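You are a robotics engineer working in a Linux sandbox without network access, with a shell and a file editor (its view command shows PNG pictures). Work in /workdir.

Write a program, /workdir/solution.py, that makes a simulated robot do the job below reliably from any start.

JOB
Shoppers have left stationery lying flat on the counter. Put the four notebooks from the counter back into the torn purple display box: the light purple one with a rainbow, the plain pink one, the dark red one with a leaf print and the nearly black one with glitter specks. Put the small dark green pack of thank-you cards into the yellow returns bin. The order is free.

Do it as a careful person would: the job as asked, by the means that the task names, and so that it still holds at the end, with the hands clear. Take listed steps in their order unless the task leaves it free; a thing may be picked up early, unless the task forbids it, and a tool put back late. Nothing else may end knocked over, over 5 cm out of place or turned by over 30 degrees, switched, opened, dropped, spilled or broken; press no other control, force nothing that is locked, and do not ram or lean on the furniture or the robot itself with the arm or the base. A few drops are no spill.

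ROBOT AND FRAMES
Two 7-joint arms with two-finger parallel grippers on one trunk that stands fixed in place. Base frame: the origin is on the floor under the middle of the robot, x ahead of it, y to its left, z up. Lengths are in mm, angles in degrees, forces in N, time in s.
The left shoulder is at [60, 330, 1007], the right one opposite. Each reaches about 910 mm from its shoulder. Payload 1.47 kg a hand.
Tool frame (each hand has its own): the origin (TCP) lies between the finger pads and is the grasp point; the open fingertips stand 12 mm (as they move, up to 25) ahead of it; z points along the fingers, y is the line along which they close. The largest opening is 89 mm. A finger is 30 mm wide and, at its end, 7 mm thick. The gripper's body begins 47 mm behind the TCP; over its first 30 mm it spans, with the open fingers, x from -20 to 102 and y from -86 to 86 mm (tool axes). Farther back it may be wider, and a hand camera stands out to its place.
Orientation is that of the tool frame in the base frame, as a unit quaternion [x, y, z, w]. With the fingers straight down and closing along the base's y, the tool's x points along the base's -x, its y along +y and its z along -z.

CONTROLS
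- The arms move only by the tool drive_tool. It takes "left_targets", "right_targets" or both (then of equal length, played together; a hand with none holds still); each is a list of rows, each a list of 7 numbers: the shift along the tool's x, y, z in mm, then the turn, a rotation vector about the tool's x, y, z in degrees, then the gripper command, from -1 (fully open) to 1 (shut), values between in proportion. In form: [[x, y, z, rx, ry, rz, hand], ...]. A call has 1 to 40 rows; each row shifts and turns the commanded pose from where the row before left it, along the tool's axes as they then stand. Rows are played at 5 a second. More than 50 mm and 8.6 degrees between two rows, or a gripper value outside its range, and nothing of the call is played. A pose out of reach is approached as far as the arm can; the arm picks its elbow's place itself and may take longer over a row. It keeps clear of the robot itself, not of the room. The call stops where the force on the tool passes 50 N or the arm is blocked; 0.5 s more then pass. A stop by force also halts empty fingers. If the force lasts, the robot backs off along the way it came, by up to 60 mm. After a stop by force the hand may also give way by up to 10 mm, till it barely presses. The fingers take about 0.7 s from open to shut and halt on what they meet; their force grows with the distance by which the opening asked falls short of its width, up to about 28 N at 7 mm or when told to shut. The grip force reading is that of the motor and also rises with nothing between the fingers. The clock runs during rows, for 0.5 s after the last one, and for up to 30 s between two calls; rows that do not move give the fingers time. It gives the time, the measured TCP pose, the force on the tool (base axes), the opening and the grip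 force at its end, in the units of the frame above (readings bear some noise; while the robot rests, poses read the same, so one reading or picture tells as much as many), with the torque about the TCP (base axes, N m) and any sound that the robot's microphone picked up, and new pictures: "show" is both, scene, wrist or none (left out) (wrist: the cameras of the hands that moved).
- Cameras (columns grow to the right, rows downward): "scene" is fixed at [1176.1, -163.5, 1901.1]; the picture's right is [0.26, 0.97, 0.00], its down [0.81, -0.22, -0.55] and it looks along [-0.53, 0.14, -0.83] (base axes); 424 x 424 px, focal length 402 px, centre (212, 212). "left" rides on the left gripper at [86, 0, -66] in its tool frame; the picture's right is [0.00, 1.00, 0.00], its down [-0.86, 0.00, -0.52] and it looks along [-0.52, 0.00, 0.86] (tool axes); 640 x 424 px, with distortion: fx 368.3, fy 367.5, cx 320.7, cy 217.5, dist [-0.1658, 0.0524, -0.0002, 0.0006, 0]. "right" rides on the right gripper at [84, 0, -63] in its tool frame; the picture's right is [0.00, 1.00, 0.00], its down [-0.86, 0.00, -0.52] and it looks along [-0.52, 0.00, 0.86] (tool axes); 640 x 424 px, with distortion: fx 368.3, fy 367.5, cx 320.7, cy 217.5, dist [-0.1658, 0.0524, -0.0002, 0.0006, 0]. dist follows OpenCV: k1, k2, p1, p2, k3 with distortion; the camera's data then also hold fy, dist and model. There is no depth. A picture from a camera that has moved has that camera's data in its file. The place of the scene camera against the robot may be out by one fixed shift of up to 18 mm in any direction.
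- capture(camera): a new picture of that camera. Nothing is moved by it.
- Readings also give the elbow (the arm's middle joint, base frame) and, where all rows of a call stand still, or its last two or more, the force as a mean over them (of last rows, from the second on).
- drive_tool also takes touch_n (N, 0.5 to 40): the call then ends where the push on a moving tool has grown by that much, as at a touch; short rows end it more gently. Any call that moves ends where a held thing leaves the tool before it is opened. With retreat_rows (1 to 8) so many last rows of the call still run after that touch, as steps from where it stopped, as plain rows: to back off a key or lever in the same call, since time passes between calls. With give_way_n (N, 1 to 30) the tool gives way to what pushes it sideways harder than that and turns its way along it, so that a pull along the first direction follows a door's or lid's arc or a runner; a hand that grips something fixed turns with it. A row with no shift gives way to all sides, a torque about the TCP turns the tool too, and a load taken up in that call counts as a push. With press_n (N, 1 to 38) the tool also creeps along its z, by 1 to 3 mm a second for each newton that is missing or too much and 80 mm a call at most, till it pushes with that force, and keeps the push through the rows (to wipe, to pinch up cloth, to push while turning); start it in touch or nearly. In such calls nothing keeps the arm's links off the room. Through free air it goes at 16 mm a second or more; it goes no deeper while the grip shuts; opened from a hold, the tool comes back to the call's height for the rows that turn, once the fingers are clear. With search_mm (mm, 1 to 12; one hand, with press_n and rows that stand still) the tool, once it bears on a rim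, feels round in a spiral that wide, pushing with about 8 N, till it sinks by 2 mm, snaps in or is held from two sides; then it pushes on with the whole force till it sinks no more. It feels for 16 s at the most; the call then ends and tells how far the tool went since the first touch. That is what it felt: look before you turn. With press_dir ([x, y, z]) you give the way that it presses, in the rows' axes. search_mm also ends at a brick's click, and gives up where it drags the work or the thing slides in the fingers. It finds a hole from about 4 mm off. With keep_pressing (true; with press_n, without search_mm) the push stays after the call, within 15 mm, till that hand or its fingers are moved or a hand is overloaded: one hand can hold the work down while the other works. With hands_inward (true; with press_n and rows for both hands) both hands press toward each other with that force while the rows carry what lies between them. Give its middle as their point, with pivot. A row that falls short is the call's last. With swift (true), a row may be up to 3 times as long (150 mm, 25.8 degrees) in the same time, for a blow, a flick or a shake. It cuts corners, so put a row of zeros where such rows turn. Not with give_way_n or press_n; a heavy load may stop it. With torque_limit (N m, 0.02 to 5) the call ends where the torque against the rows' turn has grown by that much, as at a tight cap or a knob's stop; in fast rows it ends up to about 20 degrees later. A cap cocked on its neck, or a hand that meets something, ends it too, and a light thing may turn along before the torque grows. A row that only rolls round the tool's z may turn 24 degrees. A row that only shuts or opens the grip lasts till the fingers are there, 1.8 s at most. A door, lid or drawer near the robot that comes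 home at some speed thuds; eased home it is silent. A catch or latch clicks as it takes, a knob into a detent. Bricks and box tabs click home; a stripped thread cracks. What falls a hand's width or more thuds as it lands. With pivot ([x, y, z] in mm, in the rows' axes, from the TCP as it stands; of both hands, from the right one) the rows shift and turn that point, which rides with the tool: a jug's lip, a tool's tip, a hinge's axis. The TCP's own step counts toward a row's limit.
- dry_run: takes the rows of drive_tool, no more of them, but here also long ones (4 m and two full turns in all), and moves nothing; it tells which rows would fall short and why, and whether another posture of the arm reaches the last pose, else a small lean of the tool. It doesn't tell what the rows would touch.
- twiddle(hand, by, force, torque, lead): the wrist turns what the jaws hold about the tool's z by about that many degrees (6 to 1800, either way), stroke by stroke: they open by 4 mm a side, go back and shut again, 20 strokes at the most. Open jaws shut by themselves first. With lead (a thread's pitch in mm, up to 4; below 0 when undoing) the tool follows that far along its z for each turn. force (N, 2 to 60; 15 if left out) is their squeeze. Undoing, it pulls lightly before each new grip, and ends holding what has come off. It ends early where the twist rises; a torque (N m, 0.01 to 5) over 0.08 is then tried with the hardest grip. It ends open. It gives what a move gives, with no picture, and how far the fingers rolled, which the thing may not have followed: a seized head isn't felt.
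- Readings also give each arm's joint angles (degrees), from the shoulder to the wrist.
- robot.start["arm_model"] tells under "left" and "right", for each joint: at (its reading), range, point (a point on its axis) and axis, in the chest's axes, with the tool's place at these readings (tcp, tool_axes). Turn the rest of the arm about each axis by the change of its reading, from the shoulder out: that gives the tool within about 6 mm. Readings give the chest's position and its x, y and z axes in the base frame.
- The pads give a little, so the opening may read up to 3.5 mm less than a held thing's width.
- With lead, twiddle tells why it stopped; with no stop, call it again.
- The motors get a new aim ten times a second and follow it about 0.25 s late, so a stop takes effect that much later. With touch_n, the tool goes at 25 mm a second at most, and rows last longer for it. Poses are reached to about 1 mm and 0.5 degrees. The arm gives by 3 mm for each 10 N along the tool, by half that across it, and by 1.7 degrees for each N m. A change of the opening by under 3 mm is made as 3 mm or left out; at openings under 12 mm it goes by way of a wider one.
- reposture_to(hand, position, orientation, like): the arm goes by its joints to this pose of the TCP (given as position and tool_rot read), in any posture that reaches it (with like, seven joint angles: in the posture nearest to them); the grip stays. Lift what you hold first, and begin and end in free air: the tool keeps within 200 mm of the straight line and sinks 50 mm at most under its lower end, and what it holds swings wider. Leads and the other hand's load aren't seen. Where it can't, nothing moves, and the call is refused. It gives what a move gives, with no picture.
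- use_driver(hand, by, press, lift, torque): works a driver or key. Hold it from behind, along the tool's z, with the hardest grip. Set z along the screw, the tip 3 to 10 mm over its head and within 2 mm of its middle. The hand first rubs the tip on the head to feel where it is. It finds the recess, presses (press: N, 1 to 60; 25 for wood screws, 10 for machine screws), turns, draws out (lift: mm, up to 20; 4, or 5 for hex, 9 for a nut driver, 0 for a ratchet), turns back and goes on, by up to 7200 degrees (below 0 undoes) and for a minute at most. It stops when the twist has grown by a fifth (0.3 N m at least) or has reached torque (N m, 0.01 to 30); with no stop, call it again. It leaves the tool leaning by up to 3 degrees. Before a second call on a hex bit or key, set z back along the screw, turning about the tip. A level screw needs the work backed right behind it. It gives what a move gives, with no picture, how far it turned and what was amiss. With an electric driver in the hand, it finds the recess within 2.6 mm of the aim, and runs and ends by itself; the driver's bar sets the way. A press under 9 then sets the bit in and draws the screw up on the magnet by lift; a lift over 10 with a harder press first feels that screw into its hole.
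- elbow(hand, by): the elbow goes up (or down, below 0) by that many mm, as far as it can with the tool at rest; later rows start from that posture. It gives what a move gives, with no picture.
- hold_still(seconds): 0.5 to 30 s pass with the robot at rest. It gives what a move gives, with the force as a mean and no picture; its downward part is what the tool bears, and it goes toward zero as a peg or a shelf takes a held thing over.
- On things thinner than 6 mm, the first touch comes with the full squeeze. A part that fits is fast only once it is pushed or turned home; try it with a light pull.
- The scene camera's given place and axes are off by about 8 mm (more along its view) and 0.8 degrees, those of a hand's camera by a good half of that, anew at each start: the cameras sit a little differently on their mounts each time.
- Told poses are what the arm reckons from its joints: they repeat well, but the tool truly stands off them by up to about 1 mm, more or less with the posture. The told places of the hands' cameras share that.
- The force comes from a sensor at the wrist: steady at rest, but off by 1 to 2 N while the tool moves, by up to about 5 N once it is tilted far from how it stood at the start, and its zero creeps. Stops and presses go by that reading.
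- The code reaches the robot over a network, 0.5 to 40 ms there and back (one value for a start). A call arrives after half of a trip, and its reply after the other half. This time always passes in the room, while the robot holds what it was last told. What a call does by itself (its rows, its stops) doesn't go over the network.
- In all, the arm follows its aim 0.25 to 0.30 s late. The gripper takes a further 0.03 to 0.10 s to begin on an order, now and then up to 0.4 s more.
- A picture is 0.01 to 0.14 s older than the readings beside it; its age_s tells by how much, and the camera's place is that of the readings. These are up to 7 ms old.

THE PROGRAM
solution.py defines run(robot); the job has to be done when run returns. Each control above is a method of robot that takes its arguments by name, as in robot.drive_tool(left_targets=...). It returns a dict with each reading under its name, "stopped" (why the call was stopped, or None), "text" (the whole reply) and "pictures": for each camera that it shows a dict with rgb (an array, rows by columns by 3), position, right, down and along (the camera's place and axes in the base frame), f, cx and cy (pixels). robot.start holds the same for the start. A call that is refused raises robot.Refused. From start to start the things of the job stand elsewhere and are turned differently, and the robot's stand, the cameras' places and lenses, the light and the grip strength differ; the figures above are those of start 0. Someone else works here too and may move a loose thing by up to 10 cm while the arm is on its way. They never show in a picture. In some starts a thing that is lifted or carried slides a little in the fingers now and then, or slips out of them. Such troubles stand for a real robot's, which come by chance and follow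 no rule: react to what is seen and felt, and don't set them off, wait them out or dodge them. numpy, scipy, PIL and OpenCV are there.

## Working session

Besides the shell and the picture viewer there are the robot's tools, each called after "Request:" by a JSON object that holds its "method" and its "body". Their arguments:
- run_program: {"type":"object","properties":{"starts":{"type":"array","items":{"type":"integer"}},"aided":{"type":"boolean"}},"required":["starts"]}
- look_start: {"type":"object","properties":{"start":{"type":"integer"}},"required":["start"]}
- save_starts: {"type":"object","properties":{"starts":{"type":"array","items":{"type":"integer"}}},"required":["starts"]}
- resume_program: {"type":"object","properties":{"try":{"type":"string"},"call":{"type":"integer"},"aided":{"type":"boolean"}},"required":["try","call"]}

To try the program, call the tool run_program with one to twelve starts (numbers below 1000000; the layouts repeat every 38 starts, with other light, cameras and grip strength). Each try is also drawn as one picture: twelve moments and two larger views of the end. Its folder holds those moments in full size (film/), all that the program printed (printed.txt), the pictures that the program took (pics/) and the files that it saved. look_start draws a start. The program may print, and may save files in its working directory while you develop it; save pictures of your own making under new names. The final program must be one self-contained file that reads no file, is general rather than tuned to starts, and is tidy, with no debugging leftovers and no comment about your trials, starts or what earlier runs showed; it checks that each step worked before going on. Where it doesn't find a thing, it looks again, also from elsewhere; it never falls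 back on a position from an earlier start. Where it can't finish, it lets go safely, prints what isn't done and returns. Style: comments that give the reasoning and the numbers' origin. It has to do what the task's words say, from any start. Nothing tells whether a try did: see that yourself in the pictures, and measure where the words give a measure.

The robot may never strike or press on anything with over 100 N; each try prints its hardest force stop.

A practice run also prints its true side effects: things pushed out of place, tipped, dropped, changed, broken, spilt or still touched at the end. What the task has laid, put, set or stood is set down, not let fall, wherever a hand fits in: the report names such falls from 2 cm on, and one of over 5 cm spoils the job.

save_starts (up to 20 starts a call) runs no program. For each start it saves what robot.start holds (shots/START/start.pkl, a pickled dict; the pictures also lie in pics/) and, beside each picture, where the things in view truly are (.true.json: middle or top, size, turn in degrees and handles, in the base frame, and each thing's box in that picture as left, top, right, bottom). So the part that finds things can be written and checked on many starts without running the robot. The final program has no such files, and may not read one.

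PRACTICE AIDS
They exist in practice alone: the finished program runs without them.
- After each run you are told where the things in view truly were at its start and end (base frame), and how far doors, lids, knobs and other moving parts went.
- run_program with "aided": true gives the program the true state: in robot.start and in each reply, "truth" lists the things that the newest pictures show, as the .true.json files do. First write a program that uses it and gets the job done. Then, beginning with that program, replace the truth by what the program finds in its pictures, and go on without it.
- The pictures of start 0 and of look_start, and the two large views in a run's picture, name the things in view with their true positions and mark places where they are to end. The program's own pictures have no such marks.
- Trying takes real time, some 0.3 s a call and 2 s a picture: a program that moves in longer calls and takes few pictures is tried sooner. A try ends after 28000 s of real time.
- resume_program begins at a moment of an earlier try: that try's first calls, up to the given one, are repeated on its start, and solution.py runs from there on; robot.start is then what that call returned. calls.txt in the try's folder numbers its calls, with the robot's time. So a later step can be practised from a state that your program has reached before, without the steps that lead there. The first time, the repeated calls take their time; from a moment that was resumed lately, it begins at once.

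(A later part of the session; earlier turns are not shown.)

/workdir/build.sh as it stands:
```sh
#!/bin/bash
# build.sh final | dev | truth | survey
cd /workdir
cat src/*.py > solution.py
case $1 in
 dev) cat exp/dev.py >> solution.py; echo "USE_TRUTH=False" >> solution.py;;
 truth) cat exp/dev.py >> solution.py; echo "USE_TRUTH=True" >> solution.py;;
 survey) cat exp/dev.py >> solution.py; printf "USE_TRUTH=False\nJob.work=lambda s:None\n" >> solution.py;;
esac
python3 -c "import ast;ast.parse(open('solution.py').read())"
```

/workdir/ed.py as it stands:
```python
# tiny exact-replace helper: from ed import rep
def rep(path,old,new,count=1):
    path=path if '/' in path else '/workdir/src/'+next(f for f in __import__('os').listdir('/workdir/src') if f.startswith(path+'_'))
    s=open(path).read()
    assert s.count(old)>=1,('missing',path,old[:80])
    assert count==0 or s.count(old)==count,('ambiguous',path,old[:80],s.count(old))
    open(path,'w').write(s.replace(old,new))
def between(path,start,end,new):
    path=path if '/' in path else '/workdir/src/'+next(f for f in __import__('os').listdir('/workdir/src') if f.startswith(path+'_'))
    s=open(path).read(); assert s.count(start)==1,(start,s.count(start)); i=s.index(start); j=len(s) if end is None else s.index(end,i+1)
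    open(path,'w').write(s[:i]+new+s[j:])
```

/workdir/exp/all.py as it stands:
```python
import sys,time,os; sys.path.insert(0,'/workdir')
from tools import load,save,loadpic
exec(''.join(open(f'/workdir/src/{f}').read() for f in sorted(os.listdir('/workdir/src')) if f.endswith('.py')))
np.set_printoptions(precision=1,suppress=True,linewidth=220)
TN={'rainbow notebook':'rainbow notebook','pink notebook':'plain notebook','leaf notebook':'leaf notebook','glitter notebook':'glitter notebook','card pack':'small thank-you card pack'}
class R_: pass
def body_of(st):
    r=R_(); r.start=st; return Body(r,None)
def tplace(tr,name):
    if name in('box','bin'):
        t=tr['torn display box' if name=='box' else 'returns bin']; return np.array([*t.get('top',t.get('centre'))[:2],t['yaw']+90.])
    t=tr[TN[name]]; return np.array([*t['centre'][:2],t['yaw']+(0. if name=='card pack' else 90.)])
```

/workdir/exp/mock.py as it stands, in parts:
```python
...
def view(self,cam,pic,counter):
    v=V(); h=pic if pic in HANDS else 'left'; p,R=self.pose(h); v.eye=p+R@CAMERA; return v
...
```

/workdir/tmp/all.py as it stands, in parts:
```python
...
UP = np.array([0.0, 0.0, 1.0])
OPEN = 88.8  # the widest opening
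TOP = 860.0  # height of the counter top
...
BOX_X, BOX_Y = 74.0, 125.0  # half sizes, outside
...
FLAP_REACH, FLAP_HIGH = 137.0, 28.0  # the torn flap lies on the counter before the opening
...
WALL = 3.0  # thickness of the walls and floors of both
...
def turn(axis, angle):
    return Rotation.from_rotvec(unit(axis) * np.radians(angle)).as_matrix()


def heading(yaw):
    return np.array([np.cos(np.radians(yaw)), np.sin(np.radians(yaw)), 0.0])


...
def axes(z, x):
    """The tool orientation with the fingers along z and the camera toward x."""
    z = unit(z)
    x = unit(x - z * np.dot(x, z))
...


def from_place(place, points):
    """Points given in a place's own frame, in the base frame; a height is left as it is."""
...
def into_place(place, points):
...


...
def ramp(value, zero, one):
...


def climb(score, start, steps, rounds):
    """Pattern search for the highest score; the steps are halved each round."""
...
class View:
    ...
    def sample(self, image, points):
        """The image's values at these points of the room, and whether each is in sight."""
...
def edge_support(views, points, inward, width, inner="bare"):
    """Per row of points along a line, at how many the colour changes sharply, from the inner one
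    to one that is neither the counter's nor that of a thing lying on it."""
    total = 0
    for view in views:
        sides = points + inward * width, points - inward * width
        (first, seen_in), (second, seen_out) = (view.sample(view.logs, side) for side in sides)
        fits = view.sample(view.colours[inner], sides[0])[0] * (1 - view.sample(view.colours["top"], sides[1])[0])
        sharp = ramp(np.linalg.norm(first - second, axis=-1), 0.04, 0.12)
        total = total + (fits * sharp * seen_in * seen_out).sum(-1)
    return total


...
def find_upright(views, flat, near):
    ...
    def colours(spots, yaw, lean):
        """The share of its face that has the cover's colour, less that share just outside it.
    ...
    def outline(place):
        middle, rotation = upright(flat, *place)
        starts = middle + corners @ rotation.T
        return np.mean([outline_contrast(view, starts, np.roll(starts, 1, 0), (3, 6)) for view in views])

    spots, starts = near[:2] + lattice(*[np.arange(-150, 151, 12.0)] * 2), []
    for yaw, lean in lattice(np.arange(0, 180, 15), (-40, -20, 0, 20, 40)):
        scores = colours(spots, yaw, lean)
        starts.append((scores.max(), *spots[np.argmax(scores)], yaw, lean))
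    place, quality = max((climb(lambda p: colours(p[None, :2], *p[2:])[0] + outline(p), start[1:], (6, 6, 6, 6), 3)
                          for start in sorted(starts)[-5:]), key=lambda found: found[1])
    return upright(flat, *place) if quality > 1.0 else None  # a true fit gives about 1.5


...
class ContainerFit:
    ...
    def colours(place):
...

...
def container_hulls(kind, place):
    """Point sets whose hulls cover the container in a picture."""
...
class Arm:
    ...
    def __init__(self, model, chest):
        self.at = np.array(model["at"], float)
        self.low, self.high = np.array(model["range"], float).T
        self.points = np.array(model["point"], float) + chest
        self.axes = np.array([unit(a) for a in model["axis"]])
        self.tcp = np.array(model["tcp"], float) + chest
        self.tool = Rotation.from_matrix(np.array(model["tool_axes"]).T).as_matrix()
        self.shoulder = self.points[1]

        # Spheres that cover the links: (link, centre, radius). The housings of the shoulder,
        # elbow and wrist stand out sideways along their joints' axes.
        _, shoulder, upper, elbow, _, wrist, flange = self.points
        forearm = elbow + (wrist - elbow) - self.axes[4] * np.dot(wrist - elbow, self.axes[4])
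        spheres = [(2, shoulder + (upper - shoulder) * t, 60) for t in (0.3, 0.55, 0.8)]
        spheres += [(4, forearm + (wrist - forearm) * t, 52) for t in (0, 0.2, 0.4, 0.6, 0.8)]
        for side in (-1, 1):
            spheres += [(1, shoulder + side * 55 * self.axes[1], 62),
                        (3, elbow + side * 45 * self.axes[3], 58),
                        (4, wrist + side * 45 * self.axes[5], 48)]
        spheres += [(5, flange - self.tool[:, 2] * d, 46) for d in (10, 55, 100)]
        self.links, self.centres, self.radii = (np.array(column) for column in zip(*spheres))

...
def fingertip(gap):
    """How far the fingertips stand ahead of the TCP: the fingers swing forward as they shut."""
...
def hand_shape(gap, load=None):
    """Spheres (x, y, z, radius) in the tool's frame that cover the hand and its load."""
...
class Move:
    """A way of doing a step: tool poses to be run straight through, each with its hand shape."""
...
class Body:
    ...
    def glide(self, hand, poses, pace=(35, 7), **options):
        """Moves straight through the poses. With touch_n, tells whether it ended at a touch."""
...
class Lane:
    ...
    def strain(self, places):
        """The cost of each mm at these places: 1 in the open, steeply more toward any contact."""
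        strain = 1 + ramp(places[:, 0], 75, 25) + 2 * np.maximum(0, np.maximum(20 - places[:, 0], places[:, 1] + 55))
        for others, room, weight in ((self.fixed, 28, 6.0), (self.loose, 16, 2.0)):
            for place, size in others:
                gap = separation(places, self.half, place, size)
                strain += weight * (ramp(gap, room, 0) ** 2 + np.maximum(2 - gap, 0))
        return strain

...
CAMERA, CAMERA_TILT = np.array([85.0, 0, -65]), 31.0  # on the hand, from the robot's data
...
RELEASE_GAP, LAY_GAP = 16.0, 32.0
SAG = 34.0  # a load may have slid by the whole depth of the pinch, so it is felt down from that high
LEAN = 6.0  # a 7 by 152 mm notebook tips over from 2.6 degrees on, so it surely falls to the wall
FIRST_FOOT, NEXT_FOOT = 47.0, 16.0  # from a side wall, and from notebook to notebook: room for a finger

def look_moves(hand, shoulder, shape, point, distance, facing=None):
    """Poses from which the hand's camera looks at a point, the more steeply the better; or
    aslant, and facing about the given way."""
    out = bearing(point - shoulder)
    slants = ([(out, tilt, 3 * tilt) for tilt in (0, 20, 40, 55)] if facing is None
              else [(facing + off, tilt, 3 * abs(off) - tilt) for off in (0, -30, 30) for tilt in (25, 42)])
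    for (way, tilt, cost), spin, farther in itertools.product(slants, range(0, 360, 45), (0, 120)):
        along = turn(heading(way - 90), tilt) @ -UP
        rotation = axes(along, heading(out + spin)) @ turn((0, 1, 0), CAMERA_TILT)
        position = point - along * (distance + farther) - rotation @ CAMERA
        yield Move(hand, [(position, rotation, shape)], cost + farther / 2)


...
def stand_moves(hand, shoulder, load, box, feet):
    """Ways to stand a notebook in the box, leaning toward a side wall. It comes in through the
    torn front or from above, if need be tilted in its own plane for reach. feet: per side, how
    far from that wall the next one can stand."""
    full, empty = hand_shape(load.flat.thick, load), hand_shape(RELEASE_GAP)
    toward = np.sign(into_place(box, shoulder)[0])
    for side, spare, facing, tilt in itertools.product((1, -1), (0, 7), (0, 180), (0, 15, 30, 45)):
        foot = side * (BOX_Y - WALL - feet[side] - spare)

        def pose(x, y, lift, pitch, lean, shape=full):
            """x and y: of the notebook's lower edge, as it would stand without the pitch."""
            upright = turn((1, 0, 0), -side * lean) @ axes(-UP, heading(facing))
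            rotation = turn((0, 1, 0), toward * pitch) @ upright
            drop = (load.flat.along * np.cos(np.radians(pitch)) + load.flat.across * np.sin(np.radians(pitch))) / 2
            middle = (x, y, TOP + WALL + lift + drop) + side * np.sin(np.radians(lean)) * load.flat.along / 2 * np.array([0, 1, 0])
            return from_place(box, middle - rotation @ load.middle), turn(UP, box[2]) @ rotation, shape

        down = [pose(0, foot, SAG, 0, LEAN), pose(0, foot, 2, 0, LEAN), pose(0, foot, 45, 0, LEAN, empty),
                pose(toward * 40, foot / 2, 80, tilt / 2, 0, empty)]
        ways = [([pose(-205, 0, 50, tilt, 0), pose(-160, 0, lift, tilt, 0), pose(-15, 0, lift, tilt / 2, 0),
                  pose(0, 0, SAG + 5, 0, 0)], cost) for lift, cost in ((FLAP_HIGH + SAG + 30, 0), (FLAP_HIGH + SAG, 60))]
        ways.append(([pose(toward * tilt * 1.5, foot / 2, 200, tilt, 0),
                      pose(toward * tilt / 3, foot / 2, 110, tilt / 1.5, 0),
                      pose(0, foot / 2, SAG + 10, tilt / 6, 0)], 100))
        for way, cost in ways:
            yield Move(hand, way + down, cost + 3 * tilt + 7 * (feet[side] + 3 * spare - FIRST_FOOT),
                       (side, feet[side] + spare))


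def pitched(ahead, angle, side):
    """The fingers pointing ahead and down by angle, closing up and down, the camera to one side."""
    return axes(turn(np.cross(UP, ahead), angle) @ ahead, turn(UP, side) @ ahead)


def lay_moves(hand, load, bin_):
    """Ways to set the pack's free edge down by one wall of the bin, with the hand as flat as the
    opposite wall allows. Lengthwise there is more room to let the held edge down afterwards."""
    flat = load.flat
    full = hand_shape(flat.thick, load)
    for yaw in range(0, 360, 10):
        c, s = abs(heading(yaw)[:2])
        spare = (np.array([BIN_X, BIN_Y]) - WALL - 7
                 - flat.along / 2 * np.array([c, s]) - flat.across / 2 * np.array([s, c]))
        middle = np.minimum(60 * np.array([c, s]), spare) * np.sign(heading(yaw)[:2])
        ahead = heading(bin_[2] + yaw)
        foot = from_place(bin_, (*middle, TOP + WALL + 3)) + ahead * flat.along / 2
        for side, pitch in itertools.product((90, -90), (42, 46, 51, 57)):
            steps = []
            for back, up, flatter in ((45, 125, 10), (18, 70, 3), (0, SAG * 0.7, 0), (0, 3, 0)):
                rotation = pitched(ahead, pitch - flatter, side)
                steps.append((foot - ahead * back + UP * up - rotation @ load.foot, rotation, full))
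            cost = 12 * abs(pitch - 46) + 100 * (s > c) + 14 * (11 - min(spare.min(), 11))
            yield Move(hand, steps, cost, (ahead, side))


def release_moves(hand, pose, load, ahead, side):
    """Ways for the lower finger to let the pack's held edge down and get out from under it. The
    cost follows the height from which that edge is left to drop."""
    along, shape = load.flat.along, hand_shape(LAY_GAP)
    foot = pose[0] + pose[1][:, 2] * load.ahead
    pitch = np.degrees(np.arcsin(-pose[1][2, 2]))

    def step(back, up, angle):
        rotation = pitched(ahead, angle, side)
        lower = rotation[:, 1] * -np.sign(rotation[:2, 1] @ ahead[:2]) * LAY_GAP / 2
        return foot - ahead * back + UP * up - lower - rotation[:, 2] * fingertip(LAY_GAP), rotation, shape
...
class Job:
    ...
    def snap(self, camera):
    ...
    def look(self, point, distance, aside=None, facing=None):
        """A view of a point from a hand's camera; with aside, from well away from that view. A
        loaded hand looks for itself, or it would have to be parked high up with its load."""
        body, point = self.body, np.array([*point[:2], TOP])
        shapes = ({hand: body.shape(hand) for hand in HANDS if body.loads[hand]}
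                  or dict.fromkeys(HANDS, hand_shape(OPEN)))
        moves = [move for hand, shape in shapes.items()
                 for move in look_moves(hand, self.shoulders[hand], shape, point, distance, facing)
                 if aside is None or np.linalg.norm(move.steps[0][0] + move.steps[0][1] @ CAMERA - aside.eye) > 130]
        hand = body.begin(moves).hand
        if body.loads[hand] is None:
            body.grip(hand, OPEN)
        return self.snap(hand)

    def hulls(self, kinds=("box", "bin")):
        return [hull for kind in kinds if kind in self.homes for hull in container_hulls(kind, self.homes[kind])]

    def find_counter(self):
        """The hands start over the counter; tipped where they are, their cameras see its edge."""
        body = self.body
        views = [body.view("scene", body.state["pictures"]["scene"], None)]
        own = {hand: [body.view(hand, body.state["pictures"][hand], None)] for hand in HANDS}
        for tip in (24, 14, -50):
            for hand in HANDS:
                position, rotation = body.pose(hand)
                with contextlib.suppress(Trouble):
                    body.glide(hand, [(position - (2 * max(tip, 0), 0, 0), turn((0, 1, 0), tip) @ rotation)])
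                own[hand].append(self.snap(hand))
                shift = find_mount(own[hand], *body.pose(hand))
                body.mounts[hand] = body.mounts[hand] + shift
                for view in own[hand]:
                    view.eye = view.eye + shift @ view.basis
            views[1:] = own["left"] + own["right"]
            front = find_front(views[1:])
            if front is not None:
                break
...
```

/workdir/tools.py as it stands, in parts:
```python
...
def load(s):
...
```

```bash
cd /workdir; export OMP_NUM_THREADS=1; python3 - <<'E'
from ed import *
rep('b','''        fits = view.sample(view.colours[inner], sides[0])[0] * (1 - view.sample(view.colours["top"], sides[1])[0])
''','''        fits = view.sample(view.colours[inner], sides[0])[0]
        fits *= 1 - view.sample(view.colours["top"], sides[1])[0]
''')
rep('b','''    place, quality = max((climb(lambda p: colours(p[None, :2], *p[2:])[0] + outline(p), start[1:], (6, 6, 6, 6), 3)
                          for start in sorted(starts)[-5:]), key=lambda found: found[1])
''','''    fits = [climb(lambda p: colours(p[None, :2], *p[2:])[0] + outline(p), start[1:], (6, 6, 6, 6), 3)
            for start in sorted(starts)[-5:]]
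    place, quality = max(fits, key=lambda fit: fit[1])
''')
rep('f','''        strain = 1 + ramp(places[:, 0], 75, 25) + 2 * np.maximum(0, np.maximum(20 - places[:, 0], places[:, 1] + 55))
''','''        past_edge = np.maximum(20 - places[:, 0], places[:, 1] + 55)  # the front one, and the left one
        strain = 1 + ramp(places[:, 0], 75, 25) + 2 * np.maximum(past_edge, 0)
''')
between('g','''    full, empty = hand_shape(load.flat.thick, load), hand_shape(RELEASE_GAP)
''','''def pitched(''','''    flat = load.flat
    full, empty = hand_shape(flat.thick, load), hand_shape(RELEASE_GAP)
    toward = np.sign(into_place(box, shoulder)[0])
    for side, spare, facing, tilt in itertools.product((1, -1), (0, 7), (0, 180), (0, 15, 30, 45)):
        foot = side * (BOX_Y - WALL - feet[side] - spare)

        def pose(x, y, lift, pitch, lean, shape=full):
            """x and y: of the notebook's lower edge, as it would stand without the pitch."""
            leaning = turn((1, 0, 0), -side * lean) @ axes(-UP, heading(facing))
            rotation = turn((0, 1, 0), toward * pitch) @ leaning
            middle = (x, y + side * np.sin(np.radians(lean)) * flat.along / 2,
                      TOP + WALL + lift + heading(pitch) @ (flat.along, flat.across, 0) / 2)
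            return from_place(box, middle - rotation @ load.middle), turn(UP, box[2]) @ rotation, shape

        down = [pose(0, foot, SAG, 0, LEAN), pose(0, foot, 2, 0, LEAN), pose(0, foot, 45, 0, LEAN, empty),
                pose(toward * 40, foot / 2, 80, tilt / 2, 0, empty)]
        ways = [([pose(-205, 0, 50, tilt, 0), pose(-160, 0, lift, tilt, 0), pose(-15, 0, lift, tilt / 2, 0),
                  pose(0, 0, SAG + 5, 0, 0)], cost)
                for lift, cost in ((FLAP_HIGH + SAG + 30, 0), (FLAP_HIGH + SAG, 60))]  # over the flap
        ways.append(([pose(toward * tilt * 1.5, foot / 2, 200, tilt, 0),  # over the walls
                      pose(toward * tilt / 3, foot / 2, 110, tilt / 1.5, 0),
                      pose(0, foot / 2, SAG + 10, tilt / 6, 0)], 100))
        for way, cost in ways:
            yield Move(hand, way + down, cost + 3 * tilt + 7 * (feet[side] + 3 * spare - FIRST_FOOT),
                       (side, feet[side] + spare))


''')
rep('h','''        moves = [move for hand, shape in shapes.items()
                 for move in look_moves(hand, self.shoulders[hand], shape, point, distance, facing)
                 if aside is None or np.linalg.norm(move.steps[0][0] + move.steps[0][1] @ CAMERA - aside.eye) > 130]
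''','''        avoid = None if aside is None else aside.eye
        moves = [move for hand, shape in shapes.items()
                 for move in look_moves(hand, self.shoulders[hand], shape, point, distance, facing, avoid)]
''')
rep('g','''def look_moves(hand, shoulder, shape, point, distance, facing=None):
    """Poses from which the hand's camera looks at a point, the more steeply the better; or
    aslant, and facing about the given way."""''','''def look_moves(hand, shoulder, shape, point, distance, facing, avoid):
    """Poses from which the hand's camera looks at a point, the more steeply the better; or
    aslant, and facing about the given way. avoid: a place of the camera to keep well away from."""''')
rep('g','''        position = point - along * (distance + farther) - rotation @ CAMERA
        yield Move(hand, [(position, rotation, shape)], cost + farther / 2)
''','''        eye = point - along * (distance + farther)
        if avoid is None or np.linalg.norm(eye - avoid) > 130:
            yield Move(hand, [(eye - rotation @ CAMERA, rotation, shape)], cost + farther / 2)
''')
rep('h','''        return [hull for kind in kinds if kind in self.homes for hull in container_hulls(kind, self.homes[kind])]
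''','''        return [hull for kind, place in self.homes.items() if kind in kinds
                for hull in container_hulls(kind, place)]
''')
rep('c','''        forearm = elbow + (wrist - elbow) - self.axes[4]''','''        forearm = wrist - self.axes[4]''')
E
awk 'length>108{print FILENAME":"FNR": "$0}' src/*.py; grep -n "look_moves" exp/*.py | head; cat exp/mock.py | head -70
```

```text
src/b_vision.py:134:         contrast = sum(np.tanh(view.sample(light, moved + out * w)[0] - view.sample(light, moved - out * w)[0])
src/b_vision.py:296:     xs, ys = (np.arange(-size // 2 - margin, size // 2 + margin, pitch) for size in (flat.length, flat.width))
src/b_vision.py:302:     areas = cv2.boxFilter(gains, -1, (flat.width // pitch, flat.length // pitch), normalize=False) * pitch ** 2
src/g_plan.py:58:             steps = [(from_place(place, (*spot, height)) - rotation[:, 2] * fingertip(OPEN), rotation, shape)
src/h_job.py:76:                     body.glide(hand, [(position - (2 * max(tip, 0), 0, 0), turn((0, 1, 0), tip) @ rotation)])
src/h_job.py:118:             wide = self.snap("scene") if spot is None else self.look(from_place(self.counter, (300, spot)), 480)
exp/hop_exp.py:22:            ms=list(look_moves(h,B.arms[h].shoulder,point,380)); ms=[ms[k] for k in rng.choice(len(ms),4)]
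exp/survey_exp.py:25:            m=B.begin([m for h in HANDS for m in look_moves(h,B.arms[h].shoulder,point,d)]); snap(m.hand)
# kinematic mock: exercises the planning logic without pictures or physics
exec(open('/workdir/exp/all.py').read())
import traceback
rng=np.random.default_rng(0)
class Refused(Exception): pass
class Mock:
    Refused=Refused
    def __init__(s,n):
        st,tr=load(n); s.start=st; s.st=dict(st); s.tr=tr
        s.arms={h:Arm(st['arm_model'][h],st['chest position']) for h in HANDS}
        s.pl={f:tplace(tr,f.name) for f in FLATS}; s.homes={k:tplace(tr,k) for k in('box','bin')}
        box=s.homes['box']; yaw=np.round(wrap(box[2],180)/45)*45; rev=abs(wrap(box[2]-yaw))>90
        off={4:(321,152),12:(310,180),26:(333,190),2:(283,243),16:(286,228),28:(305,224),32:(289,230),33:(297,140)}.get(n%38,(346,220))
        s.C=combine((box[0],box[1],yaw),(-off[0],off[1],0)); s.held=None; s.clock=0; s.calls=0; s.min=[]
    def put(s,h,q):
        p,R=s.arms[h].pose(q); s.st=dict(s.st); s.st[h+'_joint angles']=np.array(q); s.st[h+'_position']=p[0]; s.st[h+'_tool_rot']=Rotation.from_matrix(R[0]).as_quat(); s.st['stopped']=None; s.st['clock']=s.clock; s.calls+=1
        return s.st
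    def reposture_to(s,hand,position,orientation,like):
        s.clock+=1.8; return s.put(hand,like)
    def dry_run(s,**k): return {}
    def hold_still(s,seconds): return dict(s.st,stopped=None)
    def capture(s,camera): return {'pictures':{camera:camera}}
    def drive_tool(s,left_targets=None,right_targets=None,touch_n=None,press_n=None,press_dir=None):
        h='left' if left_targets else 'right'; rows=left_targets or right_targets; a=s.arms[h]
        q=np.array([s.st[h+'_joint angles']],float); p,R=(x[0] for x in a.pose(q)); p0,R0=p,R; stop=None; s.clock+=0.5
        for r in rows:
            assert np.linalg.norm(r[:3])<=50 and np.linalg.norm(r[3:6])<=8.6
            p=p+R@r[:3]; R=R@Rotation.from_rotvec(r[3:6],degrees=True).as_matrix(); s.clock+=0.25
            gap=44.4*(1-r[6])
            if touch_n and (R@r[:3])[2]<-1:
                L=job.body.loads[h]
                low=(p+R[:,2]*L.ahead)[2]-864 if L else (p+R[:,2]*fingertip(gap))[2]-867-TIP_HALF*np.hypot(*R[:2,2])
                if low<0: p=p-UP*low; stop='touch'
            q,e=a.solve(q,p,R,8)
            if e[0]>3 or np.minimum(q-a.low,a.high-q).min()<4: print('   MOCK falls short',e,q); break
            if stop: break
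        if press_n:
            f=min(s.pl,key=lambda f:np.hypot(*(s.pl[f][:2]-p0[:2]))); d=bearing((R@R0.T)[:,0])
            t0=p0+R0[:,2]*fingertip(gap); t1=p+R[:,2]*fingertip(gap); d*=0.98
            s.pl[f]=np.array([*(t1[:2]+(turn(UP,d)@(np.r_[s.pl[f][:2],0]-t0))[:2]),s.pl[f][2]+d])+rng.normal(0,1.5,3)
        if gap<1 and s.held is None and s.st[h+'_finger_gap']>20:
            s.held=min(s.pl,key=lambda f:np.hypot(*(s.pl[f][:2]-p[:2]))); s.pl.pop(s.held)
        if gap>12: s.held=None
        s.put(h,q[0]); s.st[h+'_finger_gap']=max(gap,s.held.thick if s.held else 0); s.st['stopped']=stop
        return s.st
class V:
    on_hand=True; basis=np.eye(3)
    def without(s,h): return s
def find_mount(*s): return np.zeros(3)
def view(self,cam,pic,counter):
    v=V(); h=pic if pic in HANDS else 'left'; p,R=self.pose(h); v.eye=p+R@CAMERA; return v
Body.view=view
def find_front(v): return combine(M.C,(0,-300,0))
def find_corner(v,f): return M.C
def front_edge(*a): return 0.
def find_flat(v,flat,c,near=None): return M.pl[flat]+rng.normal(0,(2,2,.5)) if flat in M.pl else None
def shows_inside(*a): return True
def has_shifted(*a): return False
def lies_at(*a): return True
def find_container(v,kind,c,near=None): return M.homes[kind]+rng.normal(0,(2,2,.7))
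VERB=os.environ.get('V'); stats={}
def wm(cls,name):
    f=getattr(cls,name)
    def g(self,*a,**k):
        stats[name]=stats.get(name,0)+1
        if VERB and name!='begin': print('%.0f'%M.clock,name,[(x.name,relative(M.C,M.pl[x]) if x in M.pl else None) for x in a if isinstance(x,Flat)])
        r=f(self,*a,**k)
        if VERB and name=='begin': print('    ',r.hand,'cost %.0f'%r.cost,self.joints(r.hand), r.detail if r.detail is not None and not isinstance(r.detail[0],Load) else '')
        return r
    setattr(cls,name,g)
```

```bash
cd /workdir; export OMP_NUM_THREADS=1; python3 - <<'E'
from ed import *
rep('b','''        contrast = sum(np.tanh(view.sample(light, moved + out * w)[0] - view.sample(light, moved - out * w)[0])
                       for w in (width, width / 2)).mean((1, 2, 3))
''','''        steps = [view.sample(light, moved + out * w)[0] - view.sample(light, moved - out * w)[0]
                 for w in (width, width / 2)]
        contrast = np.tanh(steps).mean((0, 2, 3, 4))
''')
rep('b','''    xs, ys = (np.arange(-size // 2 - margin, size // 2 + margin, pitch) for size in (flat.length, flat.width))
''','''    xs, ys = (np.arange(-half - margin, half + margin, pitch) for half in (flat.length / 2, flat.width / 2))
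''')
rep('b','''    areas = cv2.boxFilter(gains, -1, (flat.width // pitch, flat.length // pitch), normalize=False) * pitch ** 2
''','''    cells = flat.width // pitch, flat.length // pitch
    areas = cv2.boxFilter(gains, -1, cells, normalize=False) * pitch ** 2
''')
rep('g','''            steps = [(from_place(place, (*spot, height)) - rotation[:, 2] * fingertip(OPEN), rotation, shape)
                     for place, rotation in zip(places, rotations)]
''','''            steps = [(from_place(place, (*spot, height)) - r[:, 2] * fingertip(OPEN), r, shape)
                     for place, r in zip(places, rotations)]
''')
rep('h','''                with contextlib.suppress(Trouble):
                    body.glide(hand, [(position - (2 * max(tip, 0), 0, 0), turn((0, 1, 0), tip) @ rotation)])
''','''                position[0] -= 2 * max(tip, 0)  # so that the wrist doesn't swing out over the counter
                with contextlib.suppress(Trouble):
                    body.glide(hand, [(position, turn((0, 1, 0), tip) @ rotation)])
''')
rep('h','''            wide = self.snap("scene") if spot is None else self.look(from_place(self.counter, (300, spot)), 480)
''','''            wide = (self.snap("scene") if spot is None
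                    else self.look(from_place(self.counter, (300, spot)), 480))
''')
E
./build.sh dev; timeout 500 python3 exp/mock.py 30 | tail -3
```

```text
30 done 5 {'begin': 26, 'route_t': 9.5, 'slide': 8, 'pinch': 5, 'stand': 4, 'carry': ['88/129/138/0.2/0', '85/139/132/0.3/0', '77/165/117/1.9/1', '90/129/120/0.1/0', '85/129/141/0.3/0'], 'lay': 1, 'noroute': 1} clock 318 calls 159 cpu 104
```

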